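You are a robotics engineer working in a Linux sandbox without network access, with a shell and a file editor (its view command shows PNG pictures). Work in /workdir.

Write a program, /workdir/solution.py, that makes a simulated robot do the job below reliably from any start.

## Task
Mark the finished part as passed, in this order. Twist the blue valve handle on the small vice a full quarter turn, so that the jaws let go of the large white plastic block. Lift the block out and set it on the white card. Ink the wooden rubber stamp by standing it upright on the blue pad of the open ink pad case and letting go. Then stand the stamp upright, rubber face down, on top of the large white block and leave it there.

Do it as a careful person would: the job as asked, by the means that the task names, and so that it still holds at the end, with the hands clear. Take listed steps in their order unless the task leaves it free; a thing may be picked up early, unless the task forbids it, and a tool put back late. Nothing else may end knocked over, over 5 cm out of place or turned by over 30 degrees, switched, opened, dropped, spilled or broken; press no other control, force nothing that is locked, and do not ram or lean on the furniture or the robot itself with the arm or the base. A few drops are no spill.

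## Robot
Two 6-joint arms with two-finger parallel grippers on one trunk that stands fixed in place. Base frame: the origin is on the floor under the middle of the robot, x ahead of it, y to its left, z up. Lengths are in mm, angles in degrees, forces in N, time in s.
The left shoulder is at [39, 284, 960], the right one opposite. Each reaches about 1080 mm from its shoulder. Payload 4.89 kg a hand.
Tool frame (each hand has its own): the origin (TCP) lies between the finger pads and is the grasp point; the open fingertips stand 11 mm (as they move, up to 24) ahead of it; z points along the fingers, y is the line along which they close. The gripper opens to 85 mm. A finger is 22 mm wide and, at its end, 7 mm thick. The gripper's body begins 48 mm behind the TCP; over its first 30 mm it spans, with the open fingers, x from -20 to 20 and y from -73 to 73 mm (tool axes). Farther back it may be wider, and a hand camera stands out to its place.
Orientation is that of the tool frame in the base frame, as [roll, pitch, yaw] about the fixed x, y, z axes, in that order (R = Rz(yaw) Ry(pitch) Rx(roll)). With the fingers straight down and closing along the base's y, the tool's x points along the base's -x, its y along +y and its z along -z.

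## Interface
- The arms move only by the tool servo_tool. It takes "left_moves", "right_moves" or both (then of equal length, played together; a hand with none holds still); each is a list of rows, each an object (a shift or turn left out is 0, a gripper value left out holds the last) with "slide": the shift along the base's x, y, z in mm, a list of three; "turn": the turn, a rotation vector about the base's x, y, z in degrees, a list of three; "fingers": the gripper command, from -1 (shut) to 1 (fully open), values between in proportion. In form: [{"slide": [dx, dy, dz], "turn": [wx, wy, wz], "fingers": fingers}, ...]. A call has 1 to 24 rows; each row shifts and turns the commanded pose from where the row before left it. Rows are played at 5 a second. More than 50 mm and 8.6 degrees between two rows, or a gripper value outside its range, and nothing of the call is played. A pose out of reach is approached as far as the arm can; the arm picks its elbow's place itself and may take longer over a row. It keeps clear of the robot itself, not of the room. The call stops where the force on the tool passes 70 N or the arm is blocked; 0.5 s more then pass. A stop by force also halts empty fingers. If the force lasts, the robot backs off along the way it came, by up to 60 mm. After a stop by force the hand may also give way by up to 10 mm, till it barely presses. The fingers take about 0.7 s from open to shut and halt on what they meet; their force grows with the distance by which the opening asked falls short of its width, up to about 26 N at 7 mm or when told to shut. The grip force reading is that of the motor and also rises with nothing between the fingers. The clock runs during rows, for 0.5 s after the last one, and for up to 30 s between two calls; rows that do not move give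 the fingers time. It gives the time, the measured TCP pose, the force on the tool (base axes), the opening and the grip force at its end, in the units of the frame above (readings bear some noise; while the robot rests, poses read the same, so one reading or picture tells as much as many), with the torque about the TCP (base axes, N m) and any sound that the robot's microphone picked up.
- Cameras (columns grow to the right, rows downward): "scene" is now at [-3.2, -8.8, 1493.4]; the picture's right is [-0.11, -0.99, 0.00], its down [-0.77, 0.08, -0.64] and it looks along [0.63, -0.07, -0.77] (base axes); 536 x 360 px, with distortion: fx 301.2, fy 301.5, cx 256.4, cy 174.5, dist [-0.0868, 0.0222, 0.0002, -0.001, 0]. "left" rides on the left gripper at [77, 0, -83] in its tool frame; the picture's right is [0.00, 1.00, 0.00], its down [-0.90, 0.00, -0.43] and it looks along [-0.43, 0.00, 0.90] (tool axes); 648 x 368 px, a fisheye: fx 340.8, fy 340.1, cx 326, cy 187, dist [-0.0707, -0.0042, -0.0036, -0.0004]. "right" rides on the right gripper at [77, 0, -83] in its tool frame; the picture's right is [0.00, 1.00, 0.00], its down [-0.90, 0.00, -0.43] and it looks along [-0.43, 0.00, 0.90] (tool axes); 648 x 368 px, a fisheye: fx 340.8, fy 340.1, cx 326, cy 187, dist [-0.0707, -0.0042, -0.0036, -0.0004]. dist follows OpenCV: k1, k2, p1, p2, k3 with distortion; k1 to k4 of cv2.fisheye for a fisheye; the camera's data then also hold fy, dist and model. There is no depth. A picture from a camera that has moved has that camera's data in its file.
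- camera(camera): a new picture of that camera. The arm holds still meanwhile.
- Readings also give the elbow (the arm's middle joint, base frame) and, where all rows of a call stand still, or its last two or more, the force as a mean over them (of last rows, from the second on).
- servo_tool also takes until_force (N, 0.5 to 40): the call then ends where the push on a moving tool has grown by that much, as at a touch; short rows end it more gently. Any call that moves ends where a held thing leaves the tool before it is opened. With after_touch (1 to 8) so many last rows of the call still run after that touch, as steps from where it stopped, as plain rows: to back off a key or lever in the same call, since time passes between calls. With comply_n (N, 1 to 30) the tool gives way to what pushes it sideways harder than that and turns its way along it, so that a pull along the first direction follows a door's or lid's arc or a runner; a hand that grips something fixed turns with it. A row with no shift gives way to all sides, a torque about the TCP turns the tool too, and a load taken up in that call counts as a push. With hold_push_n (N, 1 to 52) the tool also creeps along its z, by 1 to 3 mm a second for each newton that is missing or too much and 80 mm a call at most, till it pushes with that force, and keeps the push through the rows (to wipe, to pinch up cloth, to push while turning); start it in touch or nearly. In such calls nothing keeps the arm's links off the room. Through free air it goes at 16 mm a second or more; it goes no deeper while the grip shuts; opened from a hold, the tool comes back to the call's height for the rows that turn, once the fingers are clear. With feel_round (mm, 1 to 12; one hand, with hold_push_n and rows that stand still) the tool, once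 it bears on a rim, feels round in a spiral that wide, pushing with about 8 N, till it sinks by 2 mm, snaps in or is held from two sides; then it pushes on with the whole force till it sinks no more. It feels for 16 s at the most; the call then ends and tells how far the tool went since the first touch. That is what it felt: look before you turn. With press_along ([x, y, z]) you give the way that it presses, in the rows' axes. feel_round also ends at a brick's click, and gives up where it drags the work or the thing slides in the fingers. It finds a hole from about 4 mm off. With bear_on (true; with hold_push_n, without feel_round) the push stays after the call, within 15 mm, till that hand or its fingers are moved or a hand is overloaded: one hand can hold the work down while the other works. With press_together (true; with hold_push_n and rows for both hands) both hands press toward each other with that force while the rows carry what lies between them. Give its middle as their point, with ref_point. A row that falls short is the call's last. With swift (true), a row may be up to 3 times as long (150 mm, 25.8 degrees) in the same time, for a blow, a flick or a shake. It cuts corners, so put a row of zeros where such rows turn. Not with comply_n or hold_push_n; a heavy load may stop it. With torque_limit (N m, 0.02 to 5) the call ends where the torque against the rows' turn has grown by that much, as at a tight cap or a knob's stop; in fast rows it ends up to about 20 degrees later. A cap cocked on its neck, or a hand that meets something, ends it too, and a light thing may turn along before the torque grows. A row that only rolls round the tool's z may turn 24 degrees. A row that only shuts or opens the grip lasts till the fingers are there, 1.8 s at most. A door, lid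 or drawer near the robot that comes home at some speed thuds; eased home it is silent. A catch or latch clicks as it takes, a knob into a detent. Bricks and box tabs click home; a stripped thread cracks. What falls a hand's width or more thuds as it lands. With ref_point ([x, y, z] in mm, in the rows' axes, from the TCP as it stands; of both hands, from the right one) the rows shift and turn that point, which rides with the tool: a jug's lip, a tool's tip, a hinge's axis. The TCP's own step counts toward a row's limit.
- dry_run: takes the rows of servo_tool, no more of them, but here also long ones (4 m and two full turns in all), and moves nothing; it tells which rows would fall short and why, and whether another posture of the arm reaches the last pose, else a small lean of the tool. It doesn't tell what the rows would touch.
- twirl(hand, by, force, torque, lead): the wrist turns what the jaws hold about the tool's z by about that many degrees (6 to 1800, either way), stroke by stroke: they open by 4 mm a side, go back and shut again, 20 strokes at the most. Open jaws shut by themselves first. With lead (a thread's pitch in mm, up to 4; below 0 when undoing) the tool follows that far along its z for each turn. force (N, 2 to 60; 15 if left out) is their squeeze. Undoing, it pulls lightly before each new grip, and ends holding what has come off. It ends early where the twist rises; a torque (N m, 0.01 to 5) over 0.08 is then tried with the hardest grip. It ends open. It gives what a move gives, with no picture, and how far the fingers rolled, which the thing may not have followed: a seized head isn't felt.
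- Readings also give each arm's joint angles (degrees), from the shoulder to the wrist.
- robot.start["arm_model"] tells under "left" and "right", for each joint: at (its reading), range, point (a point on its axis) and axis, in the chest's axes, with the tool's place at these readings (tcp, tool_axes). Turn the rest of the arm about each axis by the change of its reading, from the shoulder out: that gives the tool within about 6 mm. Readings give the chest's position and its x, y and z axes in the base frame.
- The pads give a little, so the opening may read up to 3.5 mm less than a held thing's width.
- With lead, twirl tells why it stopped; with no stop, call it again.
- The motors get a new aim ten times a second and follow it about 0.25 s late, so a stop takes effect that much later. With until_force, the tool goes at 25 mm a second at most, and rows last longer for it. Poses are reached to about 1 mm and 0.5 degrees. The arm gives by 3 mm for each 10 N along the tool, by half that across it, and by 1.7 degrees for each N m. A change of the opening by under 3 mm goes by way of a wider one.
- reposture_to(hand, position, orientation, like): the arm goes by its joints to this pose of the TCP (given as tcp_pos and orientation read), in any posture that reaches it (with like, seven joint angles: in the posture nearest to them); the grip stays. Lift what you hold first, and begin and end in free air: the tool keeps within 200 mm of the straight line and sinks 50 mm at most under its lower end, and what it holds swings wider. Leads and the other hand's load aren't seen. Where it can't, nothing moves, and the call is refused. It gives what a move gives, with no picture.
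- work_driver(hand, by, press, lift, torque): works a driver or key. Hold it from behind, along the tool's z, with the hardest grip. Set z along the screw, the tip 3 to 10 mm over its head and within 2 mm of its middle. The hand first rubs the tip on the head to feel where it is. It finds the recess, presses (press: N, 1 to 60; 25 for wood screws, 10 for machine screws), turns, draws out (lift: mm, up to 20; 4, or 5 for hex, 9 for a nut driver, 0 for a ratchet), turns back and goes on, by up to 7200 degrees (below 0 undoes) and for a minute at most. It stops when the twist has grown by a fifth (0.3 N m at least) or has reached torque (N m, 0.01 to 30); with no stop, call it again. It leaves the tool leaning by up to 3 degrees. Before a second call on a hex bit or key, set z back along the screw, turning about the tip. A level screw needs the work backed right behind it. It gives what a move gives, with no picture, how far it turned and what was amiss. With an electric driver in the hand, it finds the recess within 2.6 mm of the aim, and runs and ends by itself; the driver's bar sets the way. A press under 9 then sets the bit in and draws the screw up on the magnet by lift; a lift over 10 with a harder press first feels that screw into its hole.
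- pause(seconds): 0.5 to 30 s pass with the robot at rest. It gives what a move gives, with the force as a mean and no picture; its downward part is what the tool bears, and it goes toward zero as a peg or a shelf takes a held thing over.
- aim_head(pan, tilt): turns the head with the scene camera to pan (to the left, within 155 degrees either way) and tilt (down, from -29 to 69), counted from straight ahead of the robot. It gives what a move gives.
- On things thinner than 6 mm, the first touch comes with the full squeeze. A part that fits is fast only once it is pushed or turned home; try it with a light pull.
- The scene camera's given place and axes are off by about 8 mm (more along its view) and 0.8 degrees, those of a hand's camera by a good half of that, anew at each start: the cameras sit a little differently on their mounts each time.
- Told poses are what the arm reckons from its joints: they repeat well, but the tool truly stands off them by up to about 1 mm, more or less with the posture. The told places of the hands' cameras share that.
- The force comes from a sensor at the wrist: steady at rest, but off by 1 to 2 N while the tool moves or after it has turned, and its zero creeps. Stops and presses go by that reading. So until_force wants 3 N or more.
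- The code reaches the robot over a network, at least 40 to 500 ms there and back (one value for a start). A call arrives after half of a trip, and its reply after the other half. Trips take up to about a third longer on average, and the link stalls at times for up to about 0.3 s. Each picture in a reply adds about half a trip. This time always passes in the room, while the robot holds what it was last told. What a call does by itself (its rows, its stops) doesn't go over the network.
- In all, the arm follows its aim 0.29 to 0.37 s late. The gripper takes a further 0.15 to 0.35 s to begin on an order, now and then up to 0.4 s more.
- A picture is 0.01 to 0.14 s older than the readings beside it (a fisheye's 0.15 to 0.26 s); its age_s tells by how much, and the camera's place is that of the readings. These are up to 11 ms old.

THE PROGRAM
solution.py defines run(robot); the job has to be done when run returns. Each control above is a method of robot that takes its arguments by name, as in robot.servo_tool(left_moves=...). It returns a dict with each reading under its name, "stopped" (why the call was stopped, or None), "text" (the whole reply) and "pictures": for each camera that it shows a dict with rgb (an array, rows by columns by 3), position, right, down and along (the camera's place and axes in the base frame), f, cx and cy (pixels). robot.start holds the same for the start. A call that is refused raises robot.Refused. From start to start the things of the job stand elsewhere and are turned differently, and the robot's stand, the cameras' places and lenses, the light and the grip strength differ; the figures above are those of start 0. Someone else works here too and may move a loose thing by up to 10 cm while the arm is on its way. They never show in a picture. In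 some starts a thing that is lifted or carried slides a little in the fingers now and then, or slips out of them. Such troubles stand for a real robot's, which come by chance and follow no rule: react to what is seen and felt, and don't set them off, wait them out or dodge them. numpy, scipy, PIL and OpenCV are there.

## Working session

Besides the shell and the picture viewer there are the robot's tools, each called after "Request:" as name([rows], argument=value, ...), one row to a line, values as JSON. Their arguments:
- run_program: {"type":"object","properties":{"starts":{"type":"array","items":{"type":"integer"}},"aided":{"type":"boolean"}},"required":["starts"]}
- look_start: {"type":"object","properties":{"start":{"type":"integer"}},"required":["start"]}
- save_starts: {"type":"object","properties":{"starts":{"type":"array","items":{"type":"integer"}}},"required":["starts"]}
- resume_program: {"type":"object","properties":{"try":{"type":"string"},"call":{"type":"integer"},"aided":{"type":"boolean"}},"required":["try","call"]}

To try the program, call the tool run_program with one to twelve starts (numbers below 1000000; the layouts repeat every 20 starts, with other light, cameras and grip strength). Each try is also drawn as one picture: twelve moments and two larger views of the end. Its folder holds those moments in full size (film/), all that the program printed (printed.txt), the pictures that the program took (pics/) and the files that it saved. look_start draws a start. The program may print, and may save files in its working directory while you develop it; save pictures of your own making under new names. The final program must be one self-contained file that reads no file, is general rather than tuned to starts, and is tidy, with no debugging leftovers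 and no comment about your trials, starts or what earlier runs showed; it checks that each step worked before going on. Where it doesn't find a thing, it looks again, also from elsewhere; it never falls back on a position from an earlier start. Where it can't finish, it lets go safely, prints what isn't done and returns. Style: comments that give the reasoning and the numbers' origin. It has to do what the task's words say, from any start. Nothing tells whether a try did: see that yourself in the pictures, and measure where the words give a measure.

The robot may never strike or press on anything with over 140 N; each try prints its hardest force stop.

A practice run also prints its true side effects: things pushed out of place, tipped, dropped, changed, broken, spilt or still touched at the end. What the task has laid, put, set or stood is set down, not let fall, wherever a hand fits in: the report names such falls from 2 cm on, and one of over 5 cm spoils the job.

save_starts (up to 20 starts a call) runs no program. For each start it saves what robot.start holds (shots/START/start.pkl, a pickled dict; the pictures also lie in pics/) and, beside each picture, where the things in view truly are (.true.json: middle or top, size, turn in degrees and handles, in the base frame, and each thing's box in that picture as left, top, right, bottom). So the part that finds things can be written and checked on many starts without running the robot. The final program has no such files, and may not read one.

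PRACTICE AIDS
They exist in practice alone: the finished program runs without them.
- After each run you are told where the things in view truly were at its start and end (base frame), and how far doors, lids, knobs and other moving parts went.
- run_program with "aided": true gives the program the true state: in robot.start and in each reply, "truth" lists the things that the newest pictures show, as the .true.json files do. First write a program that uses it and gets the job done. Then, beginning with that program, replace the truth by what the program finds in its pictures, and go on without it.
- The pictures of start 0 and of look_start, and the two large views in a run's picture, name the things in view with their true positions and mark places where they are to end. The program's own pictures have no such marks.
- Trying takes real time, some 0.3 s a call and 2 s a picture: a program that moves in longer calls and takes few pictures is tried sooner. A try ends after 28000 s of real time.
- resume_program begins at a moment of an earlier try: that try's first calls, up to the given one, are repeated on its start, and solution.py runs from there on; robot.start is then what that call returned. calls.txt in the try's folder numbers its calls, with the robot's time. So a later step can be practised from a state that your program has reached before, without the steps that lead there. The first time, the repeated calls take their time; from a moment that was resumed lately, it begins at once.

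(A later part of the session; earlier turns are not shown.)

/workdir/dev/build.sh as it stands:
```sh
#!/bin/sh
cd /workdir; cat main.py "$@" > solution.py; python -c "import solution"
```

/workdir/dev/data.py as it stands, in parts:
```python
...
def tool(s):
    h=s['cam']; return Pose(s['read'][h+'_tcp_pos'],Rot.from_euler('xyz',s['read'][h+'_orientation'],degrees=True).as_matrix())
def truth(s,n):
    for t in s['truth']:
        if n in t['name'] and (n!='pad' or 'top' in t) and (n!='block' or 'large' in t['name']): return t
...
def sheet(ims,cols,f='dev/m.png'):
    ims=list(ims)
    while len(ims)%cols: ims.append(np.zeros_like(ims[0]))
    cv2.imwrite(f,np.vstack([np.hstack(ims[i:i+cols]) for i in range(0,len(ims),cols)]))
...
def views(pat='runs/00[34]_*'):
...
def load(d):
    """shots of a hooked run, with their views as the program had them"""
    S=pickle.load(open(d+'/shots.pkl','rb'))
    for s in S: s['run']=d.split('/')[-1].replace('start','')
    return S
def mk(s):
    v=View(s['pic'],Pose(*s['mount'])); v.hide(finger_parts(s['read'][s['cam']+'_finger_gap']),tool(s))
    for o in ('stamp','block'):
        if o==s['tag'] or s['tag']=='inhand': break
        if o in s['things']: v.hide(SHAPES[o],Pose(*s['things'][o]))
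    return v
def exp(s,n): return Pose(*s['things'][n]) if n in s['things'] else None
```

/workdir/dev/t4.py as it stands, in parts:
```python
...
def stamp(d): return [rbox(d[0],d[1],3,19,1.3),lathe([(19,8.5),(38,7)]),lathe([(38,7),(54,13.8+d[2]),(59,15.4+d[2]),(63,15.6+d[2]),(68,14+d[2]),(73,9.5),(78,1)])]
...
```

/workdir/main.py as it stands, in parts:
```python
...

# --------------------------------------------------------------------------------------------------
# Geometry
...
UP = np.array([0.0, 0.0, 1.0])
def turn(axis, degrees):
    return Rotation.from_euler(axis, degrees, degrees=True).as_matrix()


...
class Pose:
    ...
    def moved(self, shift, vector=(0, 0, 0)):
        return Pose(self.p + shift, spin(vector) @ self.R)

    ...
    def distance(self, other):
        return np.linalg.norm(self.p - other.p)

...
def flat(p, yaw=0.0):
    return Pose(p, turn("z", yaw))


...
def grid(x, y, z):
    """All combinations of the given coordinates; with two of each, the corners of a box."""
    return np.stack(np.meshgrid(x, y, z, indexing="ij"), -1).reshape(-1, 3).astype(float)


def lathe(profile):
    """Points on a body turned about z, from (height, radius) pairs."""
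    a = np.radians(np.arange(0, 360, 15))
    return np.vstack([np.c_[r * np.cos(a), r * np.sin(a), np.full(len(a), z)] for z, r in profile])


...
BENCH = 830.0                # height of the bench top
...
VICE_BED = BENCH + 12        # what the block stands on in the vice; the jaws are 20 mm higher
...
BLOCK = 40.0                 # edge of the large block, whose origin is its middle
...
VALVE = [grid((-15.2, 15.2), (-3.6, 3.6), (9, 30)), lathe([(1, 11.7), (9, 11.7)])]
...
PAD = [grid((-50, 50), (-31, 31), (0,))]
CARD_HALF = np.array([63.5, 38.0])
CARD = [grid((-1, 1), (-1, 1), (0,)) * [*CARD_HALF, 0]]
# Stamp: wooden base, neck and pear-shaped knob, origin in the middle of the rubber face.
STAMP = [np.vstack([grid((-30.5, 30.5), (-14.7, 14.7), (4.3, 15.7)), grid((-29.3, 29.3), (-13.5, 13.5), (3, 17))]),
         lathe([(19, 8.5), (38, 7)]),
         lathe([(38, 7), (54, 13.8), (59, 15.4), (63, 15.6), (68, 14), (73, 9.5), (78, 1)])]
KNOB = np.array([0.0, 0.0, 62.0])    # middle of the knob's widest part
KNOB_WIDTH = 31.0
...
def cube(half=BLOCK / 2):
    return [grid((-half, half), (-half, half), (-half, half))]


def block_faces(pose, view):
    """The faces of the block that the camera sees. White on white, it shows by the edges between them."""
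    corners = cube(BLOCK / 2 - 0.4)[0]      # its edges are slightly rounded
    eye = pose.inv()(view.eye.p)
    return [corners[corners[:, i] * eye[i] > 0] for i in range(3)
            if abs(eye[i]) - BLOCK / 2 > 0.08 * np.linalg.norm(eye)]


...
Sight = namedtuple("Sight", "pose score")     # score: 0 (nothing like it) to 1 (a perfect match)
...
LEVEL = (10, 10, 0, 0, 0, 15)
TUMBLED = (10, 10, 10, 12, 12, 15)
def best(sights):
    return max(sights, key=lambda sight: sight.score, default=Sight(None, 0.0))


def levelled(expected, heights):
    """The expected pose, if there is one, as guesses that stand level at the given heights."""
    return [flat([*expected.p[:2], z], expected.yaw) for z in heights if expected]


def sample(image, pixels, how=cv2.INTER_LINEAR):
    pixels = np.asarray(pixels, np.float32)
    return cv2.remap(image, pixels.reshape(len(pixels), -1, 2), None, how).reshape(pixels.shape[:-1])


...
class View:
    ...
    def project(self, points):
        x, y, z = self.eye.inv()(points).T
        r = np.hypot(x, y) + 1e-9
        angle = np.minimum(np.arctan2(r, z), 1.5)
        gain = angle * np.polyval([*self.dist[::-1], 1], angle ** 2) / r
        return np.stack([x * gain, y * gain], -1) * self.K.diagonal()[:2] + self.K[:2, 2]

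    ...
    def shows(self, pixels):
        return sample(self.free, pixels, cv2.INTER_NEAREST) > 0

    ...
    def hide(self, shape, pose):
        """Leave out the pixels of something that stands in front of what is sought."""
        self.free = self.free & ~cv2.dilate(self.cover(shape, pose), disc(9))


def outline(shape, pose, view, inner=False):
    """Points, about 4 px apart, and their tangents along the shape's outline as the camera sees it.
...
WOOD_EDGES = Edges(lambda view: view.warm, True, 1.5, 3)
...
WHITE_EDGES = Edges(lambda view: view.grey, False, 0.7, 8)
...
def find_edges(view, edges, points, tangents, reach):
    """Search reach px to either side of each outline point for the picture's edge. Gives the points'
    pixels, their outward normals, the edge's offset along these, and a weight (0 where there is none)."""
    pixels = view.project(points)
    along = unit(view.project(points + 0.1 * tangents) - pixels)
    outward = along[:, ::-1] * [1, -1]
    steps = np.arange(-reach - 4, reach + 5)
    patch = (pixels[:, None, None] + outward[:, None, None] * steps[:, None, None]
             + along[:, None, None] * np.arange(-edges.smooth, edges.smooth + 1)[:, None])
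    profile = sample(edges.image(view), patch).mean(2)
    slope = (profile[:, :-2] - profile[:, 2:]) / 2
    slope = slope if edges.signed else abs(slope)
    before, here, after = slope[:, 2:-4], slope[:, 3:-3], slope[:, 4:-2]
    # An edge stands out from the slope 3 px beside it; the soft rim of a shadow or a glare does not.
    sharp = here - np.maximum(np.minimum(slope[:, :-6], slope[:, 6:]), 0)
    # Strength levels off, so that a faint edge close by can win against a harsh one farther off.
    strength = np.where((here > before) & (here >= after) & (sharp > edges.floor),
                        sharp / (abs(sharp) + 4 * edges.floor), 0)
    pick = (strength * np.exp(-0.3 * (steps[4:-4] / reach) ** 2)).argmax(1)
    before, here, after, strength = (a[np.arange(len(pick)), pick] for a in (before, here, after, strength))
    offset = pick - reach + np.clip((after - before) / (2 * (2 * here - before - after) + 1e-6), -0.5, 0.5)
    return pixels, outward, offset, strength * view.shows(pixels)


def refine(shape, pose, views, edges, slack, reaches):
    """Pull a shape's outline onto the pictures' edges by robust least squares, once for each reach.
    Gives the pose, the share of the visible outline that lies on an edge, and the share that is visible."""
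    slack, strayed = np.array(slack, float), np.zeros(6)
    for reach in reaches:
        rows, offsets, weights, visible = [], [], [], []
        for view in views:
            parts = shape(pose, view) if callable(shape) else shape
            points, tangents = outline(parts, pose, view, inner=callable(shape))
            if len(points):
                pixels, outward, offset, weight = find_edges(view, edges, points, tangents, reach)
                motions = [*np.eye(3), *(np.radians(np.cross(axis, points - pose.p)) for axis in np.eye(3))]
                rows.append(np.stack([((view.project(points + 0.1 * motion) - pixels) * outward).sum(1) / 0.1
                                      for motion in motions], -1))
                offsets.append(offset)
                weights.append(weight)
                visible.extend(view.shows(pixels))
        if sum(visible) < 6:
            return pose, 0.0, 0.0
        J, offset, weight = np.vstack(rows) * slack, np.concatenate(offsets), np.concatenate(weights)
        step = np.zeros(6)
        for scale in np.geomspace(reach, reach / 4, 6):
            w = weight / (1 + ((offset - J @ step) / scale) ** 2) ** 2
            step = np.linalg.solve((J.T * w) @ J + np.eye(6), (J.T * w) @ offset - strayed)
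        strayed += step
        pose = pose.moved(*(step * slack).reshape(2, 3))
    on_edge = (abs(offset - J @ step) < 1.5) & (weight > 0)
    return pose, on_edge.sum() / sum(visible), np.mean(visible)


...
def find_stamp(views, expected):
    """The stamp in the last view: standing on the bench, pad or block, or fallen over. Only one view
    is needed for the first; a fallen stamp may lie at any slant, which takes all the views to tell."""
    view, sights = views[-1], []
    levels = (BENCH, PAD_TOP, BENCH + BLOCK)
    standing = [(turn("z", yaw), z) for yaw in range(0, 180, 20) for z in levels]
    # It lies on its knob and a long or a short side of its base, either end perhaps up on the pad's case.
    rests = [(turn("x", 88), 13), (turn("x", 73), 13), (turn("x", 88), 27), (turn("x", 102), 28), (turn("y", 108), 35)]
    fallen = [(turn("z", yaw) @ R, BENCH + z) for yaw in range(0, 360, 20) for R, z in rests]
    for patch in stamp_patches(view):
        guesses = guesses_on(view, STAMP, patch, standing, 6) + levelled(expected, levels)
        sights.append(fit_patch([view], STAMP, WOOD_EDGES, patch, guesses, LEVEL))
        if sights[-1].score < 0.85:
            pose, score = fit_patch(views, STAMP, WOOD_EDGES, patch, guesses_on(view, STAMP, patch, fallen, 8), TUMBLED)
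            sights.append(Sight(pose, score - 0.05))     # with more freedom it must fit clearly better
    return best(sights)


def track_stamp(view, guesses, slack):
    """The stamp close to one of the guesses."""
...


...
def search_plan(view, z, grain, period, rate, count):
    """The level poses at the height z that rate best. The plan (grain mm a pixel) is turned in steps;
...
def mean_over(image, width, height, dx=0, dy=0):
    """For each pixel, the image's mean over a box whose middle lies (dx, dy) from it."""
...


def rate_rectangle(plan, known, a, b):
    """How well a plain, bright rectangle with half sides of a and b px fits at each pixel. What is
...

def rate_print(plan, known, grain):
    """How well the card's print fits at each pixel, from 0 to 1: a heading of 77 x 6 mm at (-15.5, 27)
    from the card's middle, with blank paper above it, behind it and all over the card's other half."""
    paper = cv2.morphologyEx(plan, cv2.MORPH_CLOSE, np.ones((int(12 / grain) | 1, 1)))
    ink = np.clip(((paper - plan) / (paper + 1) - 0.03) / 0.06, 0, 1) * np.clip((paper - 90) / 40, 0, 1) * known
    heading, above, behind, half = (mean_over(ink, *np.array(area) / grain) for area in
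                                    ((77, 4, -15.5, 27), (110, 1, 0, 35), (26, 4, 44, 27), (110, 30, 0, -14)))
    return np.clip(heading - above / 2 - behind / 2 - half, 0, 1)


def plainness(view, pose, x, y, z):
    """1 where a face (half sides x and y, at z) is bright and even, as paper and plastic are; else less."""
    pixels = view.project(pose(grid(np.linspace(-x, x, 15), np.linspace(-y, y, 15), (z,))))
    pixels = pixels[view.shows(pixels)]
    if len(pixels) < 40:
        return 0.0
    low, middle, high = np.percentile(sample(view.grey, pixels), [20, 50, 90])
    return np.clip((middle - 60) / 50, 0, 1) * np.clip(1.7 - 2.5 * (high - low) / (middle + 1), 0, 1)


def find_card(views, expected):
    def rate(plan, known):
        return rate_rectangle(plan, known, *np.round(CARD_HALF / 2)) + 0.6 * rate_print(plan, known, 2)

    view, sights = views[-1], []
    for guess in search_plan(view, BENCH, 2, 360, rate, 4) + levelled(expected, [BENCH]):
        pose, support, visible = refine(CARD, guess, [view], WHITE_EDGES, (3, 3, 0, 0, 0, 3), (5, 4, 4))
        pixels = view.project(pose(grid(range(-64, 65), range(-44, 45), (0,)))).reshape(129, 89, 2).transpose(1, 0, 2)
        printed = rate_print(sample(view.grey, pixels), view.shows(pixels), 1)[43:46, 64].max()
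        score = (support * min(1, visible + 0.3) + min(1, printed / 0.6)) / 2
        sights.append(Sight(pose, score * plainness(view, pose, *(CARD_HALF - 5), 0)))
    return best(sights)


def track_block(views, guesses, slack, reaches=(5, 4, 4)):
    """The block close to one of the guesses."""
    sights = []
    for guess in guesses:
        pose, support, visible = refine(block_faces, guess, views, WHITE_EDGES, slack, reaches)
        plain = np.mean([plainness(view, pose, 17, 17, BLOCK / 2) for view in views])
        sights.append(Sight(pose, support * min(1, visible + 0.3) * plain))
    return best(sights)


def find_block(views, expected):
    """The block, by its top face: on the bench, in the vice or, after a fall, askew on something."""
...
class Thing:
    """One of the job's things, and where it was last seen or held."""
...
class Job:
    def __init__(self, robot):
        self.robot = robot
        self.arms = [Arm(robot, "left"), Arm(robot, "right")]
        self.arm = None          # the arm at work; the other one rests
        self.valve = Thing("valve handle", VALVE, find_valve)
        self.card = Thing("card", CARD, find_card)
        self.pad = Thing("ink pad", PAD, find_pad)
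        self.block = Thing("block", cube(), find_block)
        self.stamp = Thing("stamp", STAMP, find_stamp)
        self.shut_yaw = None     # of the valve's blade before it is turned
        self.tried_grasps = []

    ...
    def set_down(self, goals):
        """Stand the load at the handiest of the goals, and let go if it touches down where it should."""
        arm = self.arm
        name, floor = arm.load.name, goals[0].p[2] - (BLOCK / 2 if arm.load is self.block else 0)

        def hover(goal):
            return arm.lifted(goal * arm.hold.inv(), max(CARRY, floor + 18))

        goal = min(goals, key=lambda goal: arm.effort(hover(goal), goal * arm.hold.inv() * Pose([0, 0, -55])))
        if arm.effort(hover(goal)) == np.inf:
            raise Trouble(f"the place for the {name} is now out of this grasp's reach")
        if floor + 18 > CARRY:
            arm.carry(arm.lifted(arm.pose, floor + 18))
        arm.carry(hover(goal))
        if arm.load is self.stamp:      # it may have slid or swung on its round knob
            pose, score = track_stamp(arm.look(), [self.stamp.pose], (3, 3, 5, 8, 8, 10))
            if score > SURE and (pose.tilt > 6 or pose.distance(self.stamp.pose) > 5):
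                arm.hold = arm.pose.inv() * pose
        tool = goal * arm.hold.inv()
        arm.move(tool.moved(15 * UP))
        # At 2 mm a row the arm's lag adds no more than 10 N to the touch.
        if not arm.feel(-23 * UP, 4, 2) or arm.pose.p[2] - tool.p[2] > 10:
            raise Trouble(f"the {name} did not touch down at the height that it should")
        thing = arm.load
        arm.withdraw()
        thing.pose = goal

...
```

```bash
cd /workdir && cat > dev/pic.py <<'E'
from data import *
import sys
# usage: pic.py run_start:n ...   draws the picture with the present finder's result
F={'valve handle':(find_valve,VALVE),'card':(find_card,CARD),'ink pad':(find_pad,PAD),'block':(find_block,cube()),'stamp':(find_stamp,STAMP)}
ims=[];C={}
for a in sys.argv[1:]:
    r,ns=a.split(':'); S=load('runs/'+r.replace('_','_start'))
    for n in ns.split(','):
        i=[i for i,s in enumerate(S) if s['n']==int(n)][0]; s=S[i]
        V=[mk(x) for x in S[i+1-min(2,s.get('nviews',1)):i+1]]; v=V[-1]
        im=np.ascontiguousarray(s['pic']['rgb'][...,::-1]).copy()
        if s['tag']=='inhand': res,sh=track_stamp(v,[exp(s,'stamp')],(3,3,5,8,8,10)),STAMP
        else: f,sh=F[s['tag']]; res=f(V,exp(s,s['tag']))
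        if res.pose:
            for u in v.project(outline(sh,res.pose,v)[0])[::2]: cv2.circle(im,(int(round(u[0])),int(round(u[1]))),1,(0,0,255),-1)
        im=cv2.resize(im,(486,276),interpolation=cv2.INTER_AREA); cv2.putText(im,f"{r}:{n} {s['tag']} {res.score:.2f}",(5,15),0,.5,(0,0,255)); ims.append(im)
sheet(ims,min(3,len(ims)))
E
python dev/pic.py 006_22:43,91 006_25:43,45,81,83,88,90 006_6:55 2>&1 | tail -3; grep LOOK runs/006_start25/log.txt | grep card | cut -d' ' -f2,4 | tr '\n' ';'; grep LOOK runs/006_start22/log.txt | grep card | cut -d' ' -f2,4 | tr '\n' ';'; grep -hE "gap (31|40|30|39)\.. ([0-9]|1[0-2])\.. " runs/006_*/log.txt | cut -c1-170 | head
```

```text
    i=[i for i,s in enumerate(S) if s['n']==int(n)][0]; s=S[i]
      ~~~~~~~~~~~~~~~~~~~~~~~~~~~~~~~~~~~~~~~~~~~~~^^^
IndexError: list index out of range
20 0.82;23 0.87;34 0.96;43 0.59;45 0.52;47 1.00;81 0.73;83 0.41;85 0.35;87 0.40;90 0.55;93 0.60;95 0.43;97 0.58;100 0.51;103 0.51;105 1.00;20 0.76;23 0.94;34 0.98;43 0.75;45 0.95;47 0.82;49 0.92;52 0.85;55 0.79;89 0.60;91 0.75;   13 r 3  31.3 [850.0, -195.3, 901.8] [-179.9, -0.2, -179.8] F [-1.3, -0.1, -0.4] Mz 0.01 gap 31.5 0.1 q7 6.3 
   14 r 5  33.0 [849.8, -195.5, 957.2] [-179.9, -0.2, -179.8] F [-1.2, 0.6, -0.6] Mz -0.01 gap 31.5 0.0 q7 6.3 
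   10 r 3  22.4 [850.9, -245.2, 949.9] [-179.8, -0.3, 89.8] F [1.9, 1.1, -3.3] Mz -0.06 gap 31.6 0.0 q7 93.1 
   11 r 12 {'until_force': 6} 25.5 [850.8, -245.3, 901.9] [-179.8, -0.3, 89.8] F [0.8, -0.1, 0.6] Mz 0.0 gap 31.6 0.2 q7 93.1 
   15 r 3  34.1 [850.4, -244.8, 902.0] [-179.7, -0.5, -179.8] F [0.4, 0.6, 0.0] Mz 0.01 gap 31.6 0.1 q7 2.9 
   16 r 5  35.8 [850.5, -244.6, 957.4] [-179.7, -0.5, -179.8] F [0.1, 0.9, -0.3] Mz 0.01 gap 31.6 0.0 q7 2.9 
   8 r 3  19.1 [852.5, -144.7, 950.3] [179.7, 0.1, 89.2] F [0.9, -2.2, 1.6] Mz 0.03 gap 31.9 0.0 q7 100.8 
   9 r 13 {'until_force': 6} 22.5 [851.0, -145.0, 902.7] [179.7, 0.1, 89.2] F [-0.4, -0.3, 0.8] Mz 0.01 gap 31.9 0.1 q7 100.8 
   13 r 3  31.3 [849.7, -145.9, 902.6] [179.9, 0.0, -179.8] F [0.5, -0.3, -0.1] Mz 0.0 gap 31.6 0.1 q7 9.7 
   14 r 5  33.1 [849.9, -145.9, 957.6] [179.9, 0.0, -179.8] F [0.9, 0.4, -0.3] Mz 0.0 gap 31.6 0.1 q7 9.7 
```

```bash
cd /workdir && python dev/pic.py 006_22:43,89 006_25:43,45,81,83,87,90 006_6:55 2>&1 | tail -3
```

```text
(no output)
```

View /workdir/dev/m.png

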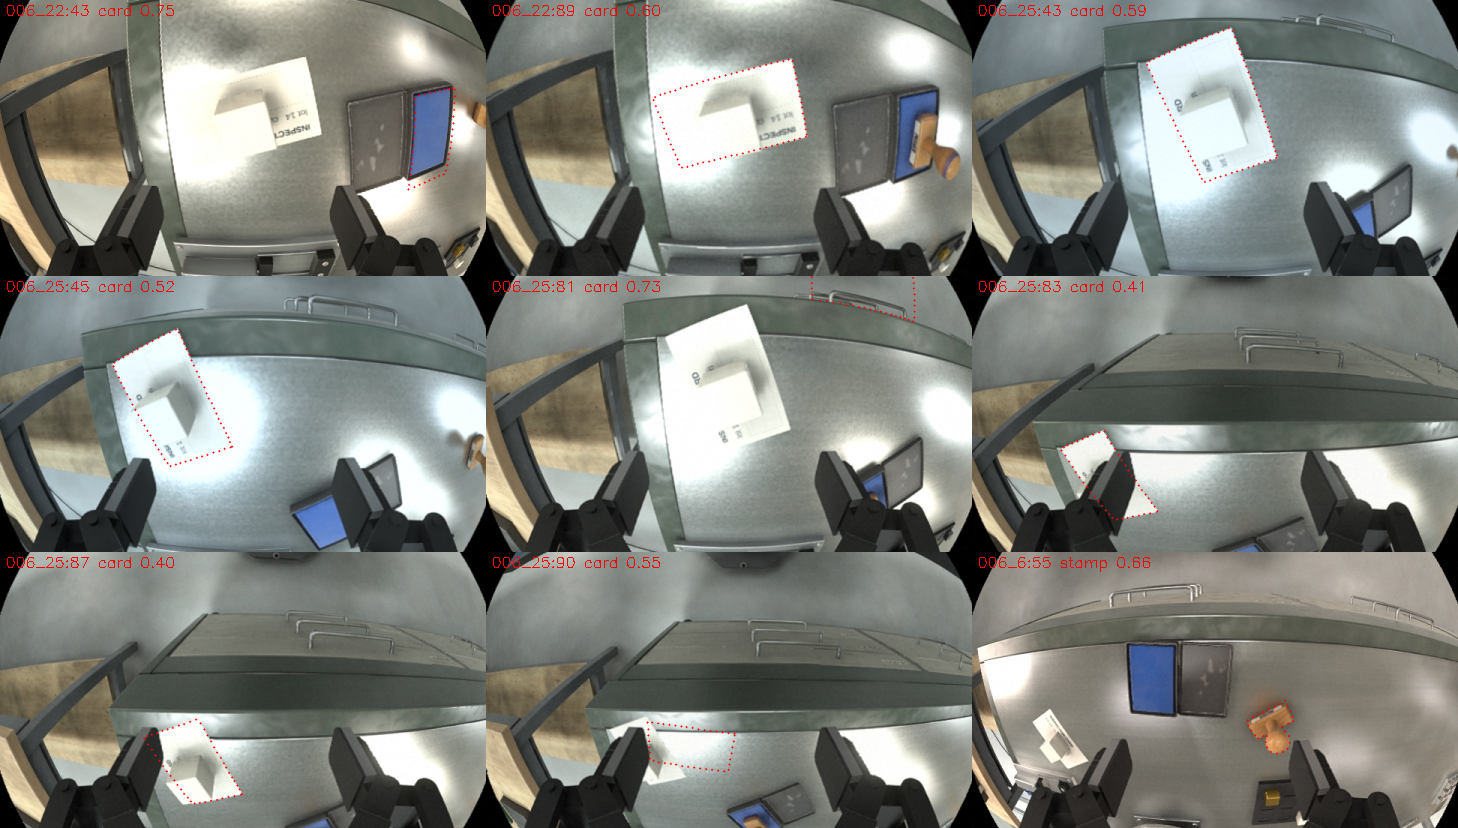

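```bash
cd /workdir && cat > dev/t10.py <<'E'
from data import *
for d in sorted(glob.glob('runs/00[56]_*')):
    o=[];o2=[]
    for s in load(d):
        if s['tag'] not in('card','block'): continue
        v=mk(s); t=truth(s,s['tag'])
        if not t: continue
        P=flat(t['centre'],t['yaw'])
        px=v.project(P(grid(np.linspace(-58,58,15),np.linspace(-33,33,15),(0,)) if s['tag']=='card' else grid(np.linspace(-17,17,15),np.linspace(-17,17,15),(20,)))); px=px[v.shows(px)]
        if len(px)<30: continue
        g=v.grey[v.free>0]
        (o if s['tag']=='card' else o2).append('%d-%d/%d,%d'%(*np.percentile(sample(v.grey,px),[20 if s['tag']=='card' else 1,50]),np.median(g),np.percentile(g,99.5)))
    print(d[5:],'C',' '.join(o[:5]),'B',' '.join(o2))
E
python dev/t10.py
```

```text
005_start8 C 226-233/111,250 234-246/118,255 211-217/112,255 186-211/107,249 156-198/107,241 B 203-237/108,254 235-248/120,255 203-217/113,245 240-242/121,247
006_start20 C 167-175/98,245 155-181/86,225 167-179/99,254 165-175/96,250 143-177/93,245 B 181-192/85,235 197-212/105,255 157-174/94,242 210-214/98,255
006_start21 C 162-171/101,222 162-184/91,205 140-146/88,197 158-167/93,212 153-202/104,245 B 189-196/96,216 178-185/93,209 181-192/102,239 214-216/102,236
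006_start22 C 253-254/131,255 249-251/123,255 241-245/125,254 222-250/127,255 179-220/121,249 B 239-255/135,255 236-248/122,255 230-239/118,254 219-223/116,237
006_start23 C 170-184/96,226 196-223/108,254 165-176/104,239 184-198/108,255 162-184/106,254 B 217-222/96,248 194-202/95,232 174-191/108,254 218-221/106,252
006_start24 C 205-220/115,243 203-227/116,250 188-198/126,255 189-212/114,254 174-229/119,254 B 160-173/85,237 191-202/105,232 187-214/114,243 247-251/126,254
006_start25 C 249-250/137,252 249-251/136,252 244-246/137,252 220-240/130,250 223-245/139,254 B 254-255/132,255 254-255/149,255 247-251/136,255 254-255/144,255
006_start27 C 236-238/120,242 236-254/131,255 251-254/138,255 219-250/128,255 197-227/119,255 B 231-244/114,255 236-247/126,255 188-196/111,238 228-234/122,246
006_start6 C 211-219/103,227 199-210/110,229 225-229/126,250 189-209/116,245 200-241/138,255 B 202-209/109,237 185-200/111,233 204-213/127,255 190-192/104,255
```

```bash
cd /workdir && cat > dev/ev.py <<'E'
from data import *
import sys,time
what=sys.argv[1]; pat=sys.argv[2]
f,sh={'card':(find_card,CARD),'block':(find_block,cube())}[what]
rng=np.random.default_rng(0); t0=time.time(); N=0
T=[];FA=[];W=[]
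for d in sorted(glob.glob('runs/'+pat+'*')):
    o=[]
    for s in load(d):
        t=s['truth'] and truth(s,what)
        if s['tag']!=what or not t or t['tilt']>3: continue
        v=mk(s); P=flat(t['centre'],t['yaw'])
        if np.linalg.norm((tool(s).p-P.p)[:2])>(200 if tool(s).p[2]>1060 else 110): continue
        E=exp(s,what); r=f([v],E); N+=3
        bad=lambda r: r.pose is not None and r.pose.distance(P)>5
        x='%d'%(100*r.score)+('!%d@%d'%(r.pose.distance(P),s['n']) if bad(r) else '@%d'%s['n'] if r.score<.68 else ''); T.append(0 if bad(r) else r.score)
        a=rng.uniform(0,6.3) if rng.random()<.5 else np.radians(t['yaw']+90*rng.integers(4)); Q=P.moved(rng.uniform(15,70)*np.array([np.cos(a),np.sin(a),0]))
        r=f([v],Q); x+=',%d'%(100*r.score)+('!%d%s@%d'%(r.pose.distance(P),'OLD' if r.pose.distance(Q)<8 else '',s['n']) if bad(r) else ''); W.append(0 if bad(r) else r.score)
        v.hide(sh,P); r=f([v],None); x+='/%d'%(100*r.score)+('@%d'%s['n'] if r.score>.6 else ''); FA.append(r.score)
        o.append(x)
    print(d[5:].replace('start',''),' '.join(o),flush=True)
print('true>.68',np.mean(np.array(T)>.68),'moved>.68',np.mean(np.array(W)>.68),'FA>.5',np.mean(np.array(FA)>.5),'FA>.68',np.mean(np.array(FA)>.68),'s',(time.time()-t0)/N)
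E
python - <<'E'
s=open('main.py').read()
def rep(a,b,new):
    global s
    i=s.index(a); j=s.index(b,i) if b else len(s)
    s=s[:i]+new+s[j:]
s=s.replace('''    pixels, their outward normals, the edge's offset along these, and a weight (0 where there is none)."""''','''    pixels, their outward normals, the edge's offset along these, a weight (0 where there is no edge),
    and whether an edge could be seen there at all: not behind something, nor within burnt-out glare."""''')
s=s.replace('''    return pixels, outward, offset, strength * view.shows(pixels)''','''    visible = view.shows(pixels) & (sample(view.grey, patch[:, reach:reach + 9]).mean(2).min(1) < 247)
    return pixels, outward, offset, strength * visible, visible''')
s=s.replace("pixels, outward, offset, weight = find_edges","pixels, outward, offset, weight, seen = find_edges").replace("visible.extend(view.shows(pixels))","visible.extend(seen)")
rep('def rate_print','def track_block','''def rate_print(plan, known, grain):
    """How well the card's print fits at each pixel, from 0 to 1: a heading of 77 x 6 mm at (-15.5, 27)
    from the card's middle, with blank paper above it, behind it and all over the card's other half."""
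    paper = cv2.morphologyEx(plan, cv2.MORPH_CLOSE, np.ones((int(12 / grain) | 1, 1)))
    ink = np.clip(((paper - plan) / (paper + 1) - 0.03) / 0.06, 0, 1) * np.clip((paper - 100) / 40, 0, 1) * known
    heading, above, behind, half = (mean_over(ink, *area) / np.maximum(mean_over(known, *area), 0.3) for area in np.array(
        [(77, 4, -15.5, 27), (110, 1, 0, 35), (26, 4, 44, 27), (110, 30, 0, -14)]) / grain)
    return np.clip(heading - above / 2 - behind / 2 - half, 0, 1)


def whiteness(view, pose, x, y, z, printed=2):
    """1 where a face (half sides x and y, at z) looks like white paper or plastic: even, but for the
    printed percentage, and half as bright again as the steel that fills most of the picture."""
    pixels = view.project(pose(grid(np.linspace(-x, x, 21), np.linspace(-y, y, 21), (z,))))
    pixels = pixels[view.shows(pixels)]
    if len(pixels) < 100:
        return 0.0
    low, middle, high = np.percentile(sample(view.grey - abs(view.warm) / 2, pixels), [printed, 50, 90])
    bright = middle / (np.median(view.grey[view.free > 0]) + 1)
    return np.clip((bright - 1.15) / 0.3, 0, 1) * np.clip(1.7 - 2.5 * (high - low) / (abs(middle) + 1), 0, 1)


def find_card(views, expected):
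    def rate(plan, known):
        return rate_rectangle(plan, known, *np.round(CARD_HALF / 2)) + 0.6 * rate_print(plan, known, 2)

    view, sights = views[-1], []
    for guess in search_plan(view, BENCH, 2, 360, rate, 4) + levelled(expected, [BENCH]):
        pose, support, visible = refine(CARD, guess, [view], WHITE_EDGES, (3, 3, 0, 0, 0, 3), (5, 4, 4))
        pixels = view.project(pose(grid(range(-64, 65), range(-44, 45), (0,)))).reshape(129, 89, 2).transpose(1, 0, 2)
        printed = rate_print(sample(view.grey, pixels), np.float32(view.shows(pixels)), 1)[43:46, 64].max()
        score = support * min(1, visible + 0.45) * (0.7 + 0.3 * min(1, printed / 0.5))
        sights.append(Sight(pose, score * whiteness(view, pose, *(CARD_HALF - 5), 0, 25)))
    return best(sights)


''')
s=s.replace("plainness(","whiteness(")
open('main.py','w').write(s)
E
(python dev/ev.py card '00[56]' > dev/o_card.txt 2>&1 &  python dev/ev.py block '00[56]' > dev/o_block.txt 2>&1; wait); cat dev/o_card.txt dev/o_block.txt
```

```text
005_8 100,100/57 97,97/40 99,99/16 99,99/41 73,73/36
006_20 95,95/41 92,92/47 98,98/0 94,94/54 87,87/36
006_21 97,97/39 98,98/6 99,99/47 99,99/5 80,80/1
006_22 87,87/49 95,95/42 95,95/25 87,87/20 97,97/32 89,89/47 92,92/41
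006_23 92,92/43 97,97/47 99,99/41 98,98/49 67@77,67/35
006_24 97,97/42 95,95/0 99,99/44 93,93/0 91,91/0
006_25 100,100/56 100,100/47 99,99/19 96,96/50 94,94/36 100,100/23 100,100/53 98,98/41 84,79/51 76,44!63@100/14 95,56!40@103/33 100,100/29
006_27 100,100/49 100,100/4 100,100/41 97,97/5 98,98/21
006_6 100,100/46 95,95/29 100,100/44 95,95/19 99,99/22
true>.68 0.9814814814814815 moved>.68 0.9444444444444444 FA>.5 0.1111111111111111 FA>.68 0.0 s 0.4533456799424725
005_8 94,94/53 92,92/58 86,86/55 83,84/48
006_20 98,97/60@25 91,91/52 80,80/50 83,83/43
006_21 96,96/51 92,92/70@44 90,90/58 88,88/46
006_22 90,90/58 90,90/67@42 83,82/58 74,74/45
006_23 94,94/57 95,95/89@42 79,80/90@76 98,93/54
006_24 97,97/47 93,93/75@42 91,91/72@76 94,94/57
006_25 91,91/47 91,91/79@42 86,87/84@80 90,90/69@115
006_27 92,92/58 93,93/82@42 81,81/72@76 94,94/65@87
006_6 93,93/63@27 85,81/93@44 75,75/55 96,96/75@92
true>.68 1.0 moved>.68 1.0 FA>.5 0.8055555555555556 FA>.68 0.3333333333333333 s 0.19080049903304488
```

```bash
cd /workdir && cat > dev/t11.py <<'E'
from data import *
rng=np.random.default_rng(0)
def faces(v,P):
    out=[]
    for f in block_faces(P,v):
        c=f.mean(0); lo,hi=c+(f.min(0)-c)*.7,c+(f.max(0)-c)*.7
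        px=v.project(P(grid(*[np.linspace(a,b,5) for a,b in zip(lo,hi)]))); px=px[v.shows(px)]
        out.append(int(np.median(sample(v.grey,px))) if len(px) else -1)
    return out
for d in sorted(glob.glob('runs/00[56]_*')):
    o=[];o2=[];o3=[]
    S=load(d)
    for s in S:
        t=s['truth'] and truth(s,'card'); b=truth(s,'block')
        if s['tag']=='card' and t and (not b or b['centre'][2]>855) and tool(s).p[2]<1000:
            v=mk(s); C=flat(t['centre'],t['yaw'])
            r=best(track_block([v],[flat(C([rng.uniform(-45,45),rng.uniform(-20,20),20]),t['yaw'])],LEVEL) for _ in range(25))
            r2=find_block([v],None)
            o.append('%d%s/%d%s'%(100*r.score,faces(v,r.pose),100*r2.score,faces(v,r2.pose)))
        if s['tag']=='block':
            v=mk(s); P=flat(b['centre'],b['yaw']); o2.append(str(faces(v,find_block([v],P).pose)))
            rs=[track_block([v],[P.moved(rng.uniform(12,45)*np.array([np.cos(a),np.sin(a),0]))],LEVEL) for a in np.radians(b['yaw']+45*rng.integers(8,size=24))]
            r=best(r for r in rs if r.pose.distance(P)>6); o3.append('%d'%(100*r.score))
    print(d[5:],*o,'| true',*o2,'| near',*o3)
E
python dev/t11.py | sed 's/, /,/g'
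```

```text
005_start8 70[249,246]/67[238,239] 49[217,229,221]/52[111,217] | true [159,238] [182,248] [160,217] [123,184,242] | near 50 67 57 48
006_start20 56[168,179]/64[157,180,163] 49[182,135,177]/64[205,239,183] | true [122,192] [158,212] [138,175] [124,179,214] | near 2 77 41 47
006_start21 58[173,182]/63[163,171] 44[141,160,144]/46[156,143,144] | true [130,196] [139,185] [150,192] [124,170,216] | near 24 57 61 43
006_start22 56[234,250,250]/80[141,252] 48[247,245]/61[167,247] | true [150,255] [177,248] [170,238] [124,222] | near 9 54 37 29
006_start23 61[221,202]/77[224,207] 49[165,177,180]/46[165,178,181] | true [121,223] [136,171,202] [130,199,190] [140,220] | near 5 62 60 34
006_start24 50[204,230]/66[213,207] 52[196,185,217]/46[230,191,198] | true [114,172] [144,203] [162,215] [149,192,252] | near 22 66 53 66
006_start25 68[251,251]/84[251] 50[248,245]/58[91,246] | true [155,255] [215,255] [193,251] [141,255] | near 59 59 56 52
006_start27 61[254,254]/84[254] 57[255,255]/69[254,241,254] | true [174,244] [219,247] [176,196] [117,205,234] | near 28 77 49 15
006_start6 69[208,208]/69[208,208] 34[226,226,225]/57[128,229] | true [145,210] [149,187,199] [154,228,213] [107,192] | near 0 49 56 32
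```

```bash
cd /workdir && python - <<'E'
s=open('main.py').read()
def rep(a,b,new):
    global s
    i=s.index(a); j=s.index(b,i) if b else len(s)
    s=s[:i]+new+s[j:]
rep('def track_block','# ------','''def shading(view, pose):
    """1 where one of the block's sides is a tenth darker than its top, as under light from above; else
    less. This tells the block from a flat, bright square."""
    levels = [sample(view.grey, view.project(pose((face + face.mean(0)) / 2))).mean()
              for face in block_faces(pose, view)]
    return np.clip(0.65 + 3.5 * (1 - min(levels) / (levels[-1] + 1)), 0, 1)


def track_block(views, guesses, slack, reaches):
    """The block close to one of the guesses."""
    sights = []
    for guess in guesses:
        pose, support, visible = refine(block_faces, guess, views, WHITE_EDGES, slack, reaches)
        looks = whiteness(views[-1], pose, 17, 17, BLOCK / 2) * shading(views[-1], pose)
        sights.append(Sight(pose, support * min(1, visible + 0.35) * looks))
    return best(sights)


def find_block(views, expected):
    """The block, by its top face: on the bench, in the vice or, after a fall, askew on something."""
    def rate(plan, known):
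        return rate_rectangle(plan, known, 13, 13)

    def guesses(view, floors):
        return [top.moved(-BLOCK / 2 * UP) for z in floors for top in search_plan(view, z + BLOCK, 1.5, 90, rate, 6)]

    floors = np.array([BENCH, VICE_BED])
    standing = guesses(views[-1], floors) + levelled(expected, floors + BLOCK / 2)
    level = track_block(views[-1:], standing, LEVEL, (5, 4, 4))
    if len(views) < 2 or level.score > 0.8:
        return level
    askew = [guess for view in views for guess in guesses(view, floors + 8)]
    pose, score = track_block(views, standing + askew, TUMBLED, (12, 9, 6, 4, 4))
    return best([level, Sight(pose, score - 0.05)])      # with more freedom it must fit clearly better


''')
open('main.py','w').write(s)
E
cat > dev/t12.py <<'E'
from data import *
import main
from scipy.optimize import minimize
D=[]
for d in sorted(glob.glob('runs/00[56]_*')):
    for s in load(d):
        t=truth(s,'stamp')
        if s['tag'] in('stamp','ink pad') and t and not s['load'] and tool(s).p[2]<1000:
            v=mk(s); P=flat(np.array(t['centre'])-[0,0,39],t['yaw'])
            if np.linalg.norm((tool(s).p-P.p)[:2])<200 and (s['tag']=='stamp' or P.p[2]<835):
                v.blue=v.wood=None; D.append((v,P))
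print(len(D))
def model(x):
    a,b,z0,z1,zc,R,top,neck=x
    return [np.vstack([grid((-a,a),(-b,b),(z0+1.3,z1-1.3)),grid((-a+1.2,a-1.2),(-b+1.2,b-1.2),(z0,z1))]),lathe([(z1,neck+1.5),(38,neck)]),
      lathe([(38,neck),(zc-9,R*.885),(zc-4,R*.987),(zc,R),(zc+(top-zc)/3,R*.9),(zc+(top-zc)*2/3,R*.61),(top,1)])]
def cost(x):
    M=model(x); c=[]
    for v,P in D:
        Q=refine(M,P,[v],WOOD_EDGES,(1,1,0,0,0,1),(5,4))[0]
        pts,tg=outline(M,Q,v); _,_,off,w,vis=find_edges(v,WOOD_EDGES,pts,tg,4)
        c.append(np.mean(np.where(w>0,off**2/(off**2+2),1)[vis]))
    return np.mean(c)
x=np.array([30.5,14.7,3,17,63,15.6,78,7.]); c=cost(x); print(c)
for step in (1.6,.8,.4):
  for it in range(2):
    for i in range(8):
        for sg in (1,-1):
            y=x.copy(); y[i]+=sg*step*(0.4 if i in(0,1,5) else 1); cy=cost(y)
            if cy<c: x,c=y,cy; break
    print(x,c,flush=True)
E
timeout 500 python dev/t12.py
```

```text
41
0.25435904564472145
[30.5 14.7  4.6 15.4 63.  15.6 79.6  7. ] 0.23905075931556674
[30.5 14.7  6.2 15.4 63.  15.6 79.6  7. ] 0.23083045247373682
[30.82 14.7   7.   15.4  62.2  15.92 78.8   7.  ] 0.2130527720009992
[30.82 14.7   7.8  15.4  62.2  15.92 78.8   7.  ] 0.20716915289081073
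[30.98 14.7   8.2  15.   61.8  15.92 79.2   7.4 ] 0.1994569965859161
[30.98 14.7   8.6  14.6  61.8  15.92 79.2   7.4 ] 0.19622076587727516
```

```bash
cd /workdir && python - <<'E'
s=open('dev/t12.py').read()
s=s[:s.index('x=np.array([30.5')]+'''
base=np.vstack([grid((-31,31),(-14.8,14.8),(7,13.8)),grid((-29.8,29.8),(-13.6,13.6),(5,15))])
def sph(R,zc,k=1): return [(zc+k*R*np.sin(a),R*np.cos(a)) for a in np.radians([0,20,40,60,80])]
for nm,knob in dict(pear=[(38,7),(53,14.1),(58,15.7),(62,15.9),(67.7,14.3),(73.4,9.7),(79,1)],sphere=[(38,7),(56,14.8)]+sph(15.9,62),sphere2=[(38,7),(53,14.1),(58,15.6)]+sph(15.9,62),sphere3=[(36,7),(51,13.6),(56,15.5)]+sph(15.9,60,1.1),s4=[(36,7),(51,13.4),(56,15.3)]+sph(15.9,61,1.0)).items():
    model=lambda x:[base,lathe([(15,9),(38,7.4)]),lathe(knob)]
    print(nm,cost(0))
'''
open('dev/t13.py','w').write(s)
E
python dev/t13.py
```

```text
41
pear 0.22141220009425094
sphere 0.26849274448171173
sphere2 0.2662473405914691
sphere3 0.22325786842143255
s4 0.22769397039745898
```

```bash
cd /workdir && python - <<'E'
s=open('main.py').read()
i=s.index('STAMP = [np.vstack'); j=s.index('KNOB = np')
s=s[:i]+'''STAMP = [np.vstack([grid((-31, 31), (-14.8, 14.8), (7, 13.8)), grid((-29.8, 29.8), (-13.6, 13.6), (5, 15))]),
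         lathe([(15, 9), (38, 7.4)]),
         lathe([(38, 7), (53, 14.1), (58, 15.7), (62, 15.9), (67.7, 14.3), (73.4, 9.7), (79, 1)])]
RUBBER = grid((-29, 29), (-14, 14), (0, 5))      # its dark underside, which is no part of the wood's outline
'''+s[j:]
s=s.replace('Thing("stamp", STAMP, find_stamp)','Thing("stamp", [RUBBER, *STAMP], find_stamp)')
s=s.replace("pose.tilt > 6 or pose.distance(self.stamp.pose) > 5","pose.tilt > 8 or pose.distance(self.stamp.pose) > 6")
s=s.replace('rests = [(turn("x", 88), 13), (turn("x", 73), 13), (turn("x", 88), 27), (turn("x", 102), 28), (turn("y", 108), 35)]','rests = [(turn("x", 89), 15), (turn("x", 75), 15), (turn("x", 89), 29), (turn("x", 104), 30), (turn("y", 108), 35)]')
open('main.py','w').write(s)
E
cat > dev/dips.py <<'E'
import sys,re,glob
for d in sorted(glob.glob(f'runs/{sys.argv[1]}*')):
    held=False;o=[]
    for l in open(d+'/log.txt'):
        m=re.search(r'^ +(\d+) .* gap (\S+) (\S+) ',l)
        if not m: continue
        g,f=float(m[2]),float(m[3])
        if f>10 and g>20: 
            if not held: o.append('|%.0f'%f); g0=g
            held=True
            if abs(g-g0)>.5: o.append(f'#{m[1]}:g{g}')
        elif held and g<45: o.append(f'#{m[1]}:g{g},f{f}'); held=g>5
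        else: held=False
    print(d[5:],*o)
E
python dev/dips.py 006; dev/build.sh dev/hook.py; python dev/ev.py block '00[56]' | tail -1
```

```text
006_start20 |35 |35 #68:g30.4 |36
006_start21 |34 |34 |34
006_start22 |30 |30 |30 #102:g30.5 #103:g30.5 #105:g30.5
006_start23 |42 |43 |43
006_start24 |25 |25 |25
006_start25 |35 |36 |36
006_start27 |27 |28 |28
006_start6 |24 |24 |24
true>.68 1.0 moved>.68 1.0 FA>.5 0.7777777777777778 FA>.68 0.16666666666666666 s 0.22924238443374634
```

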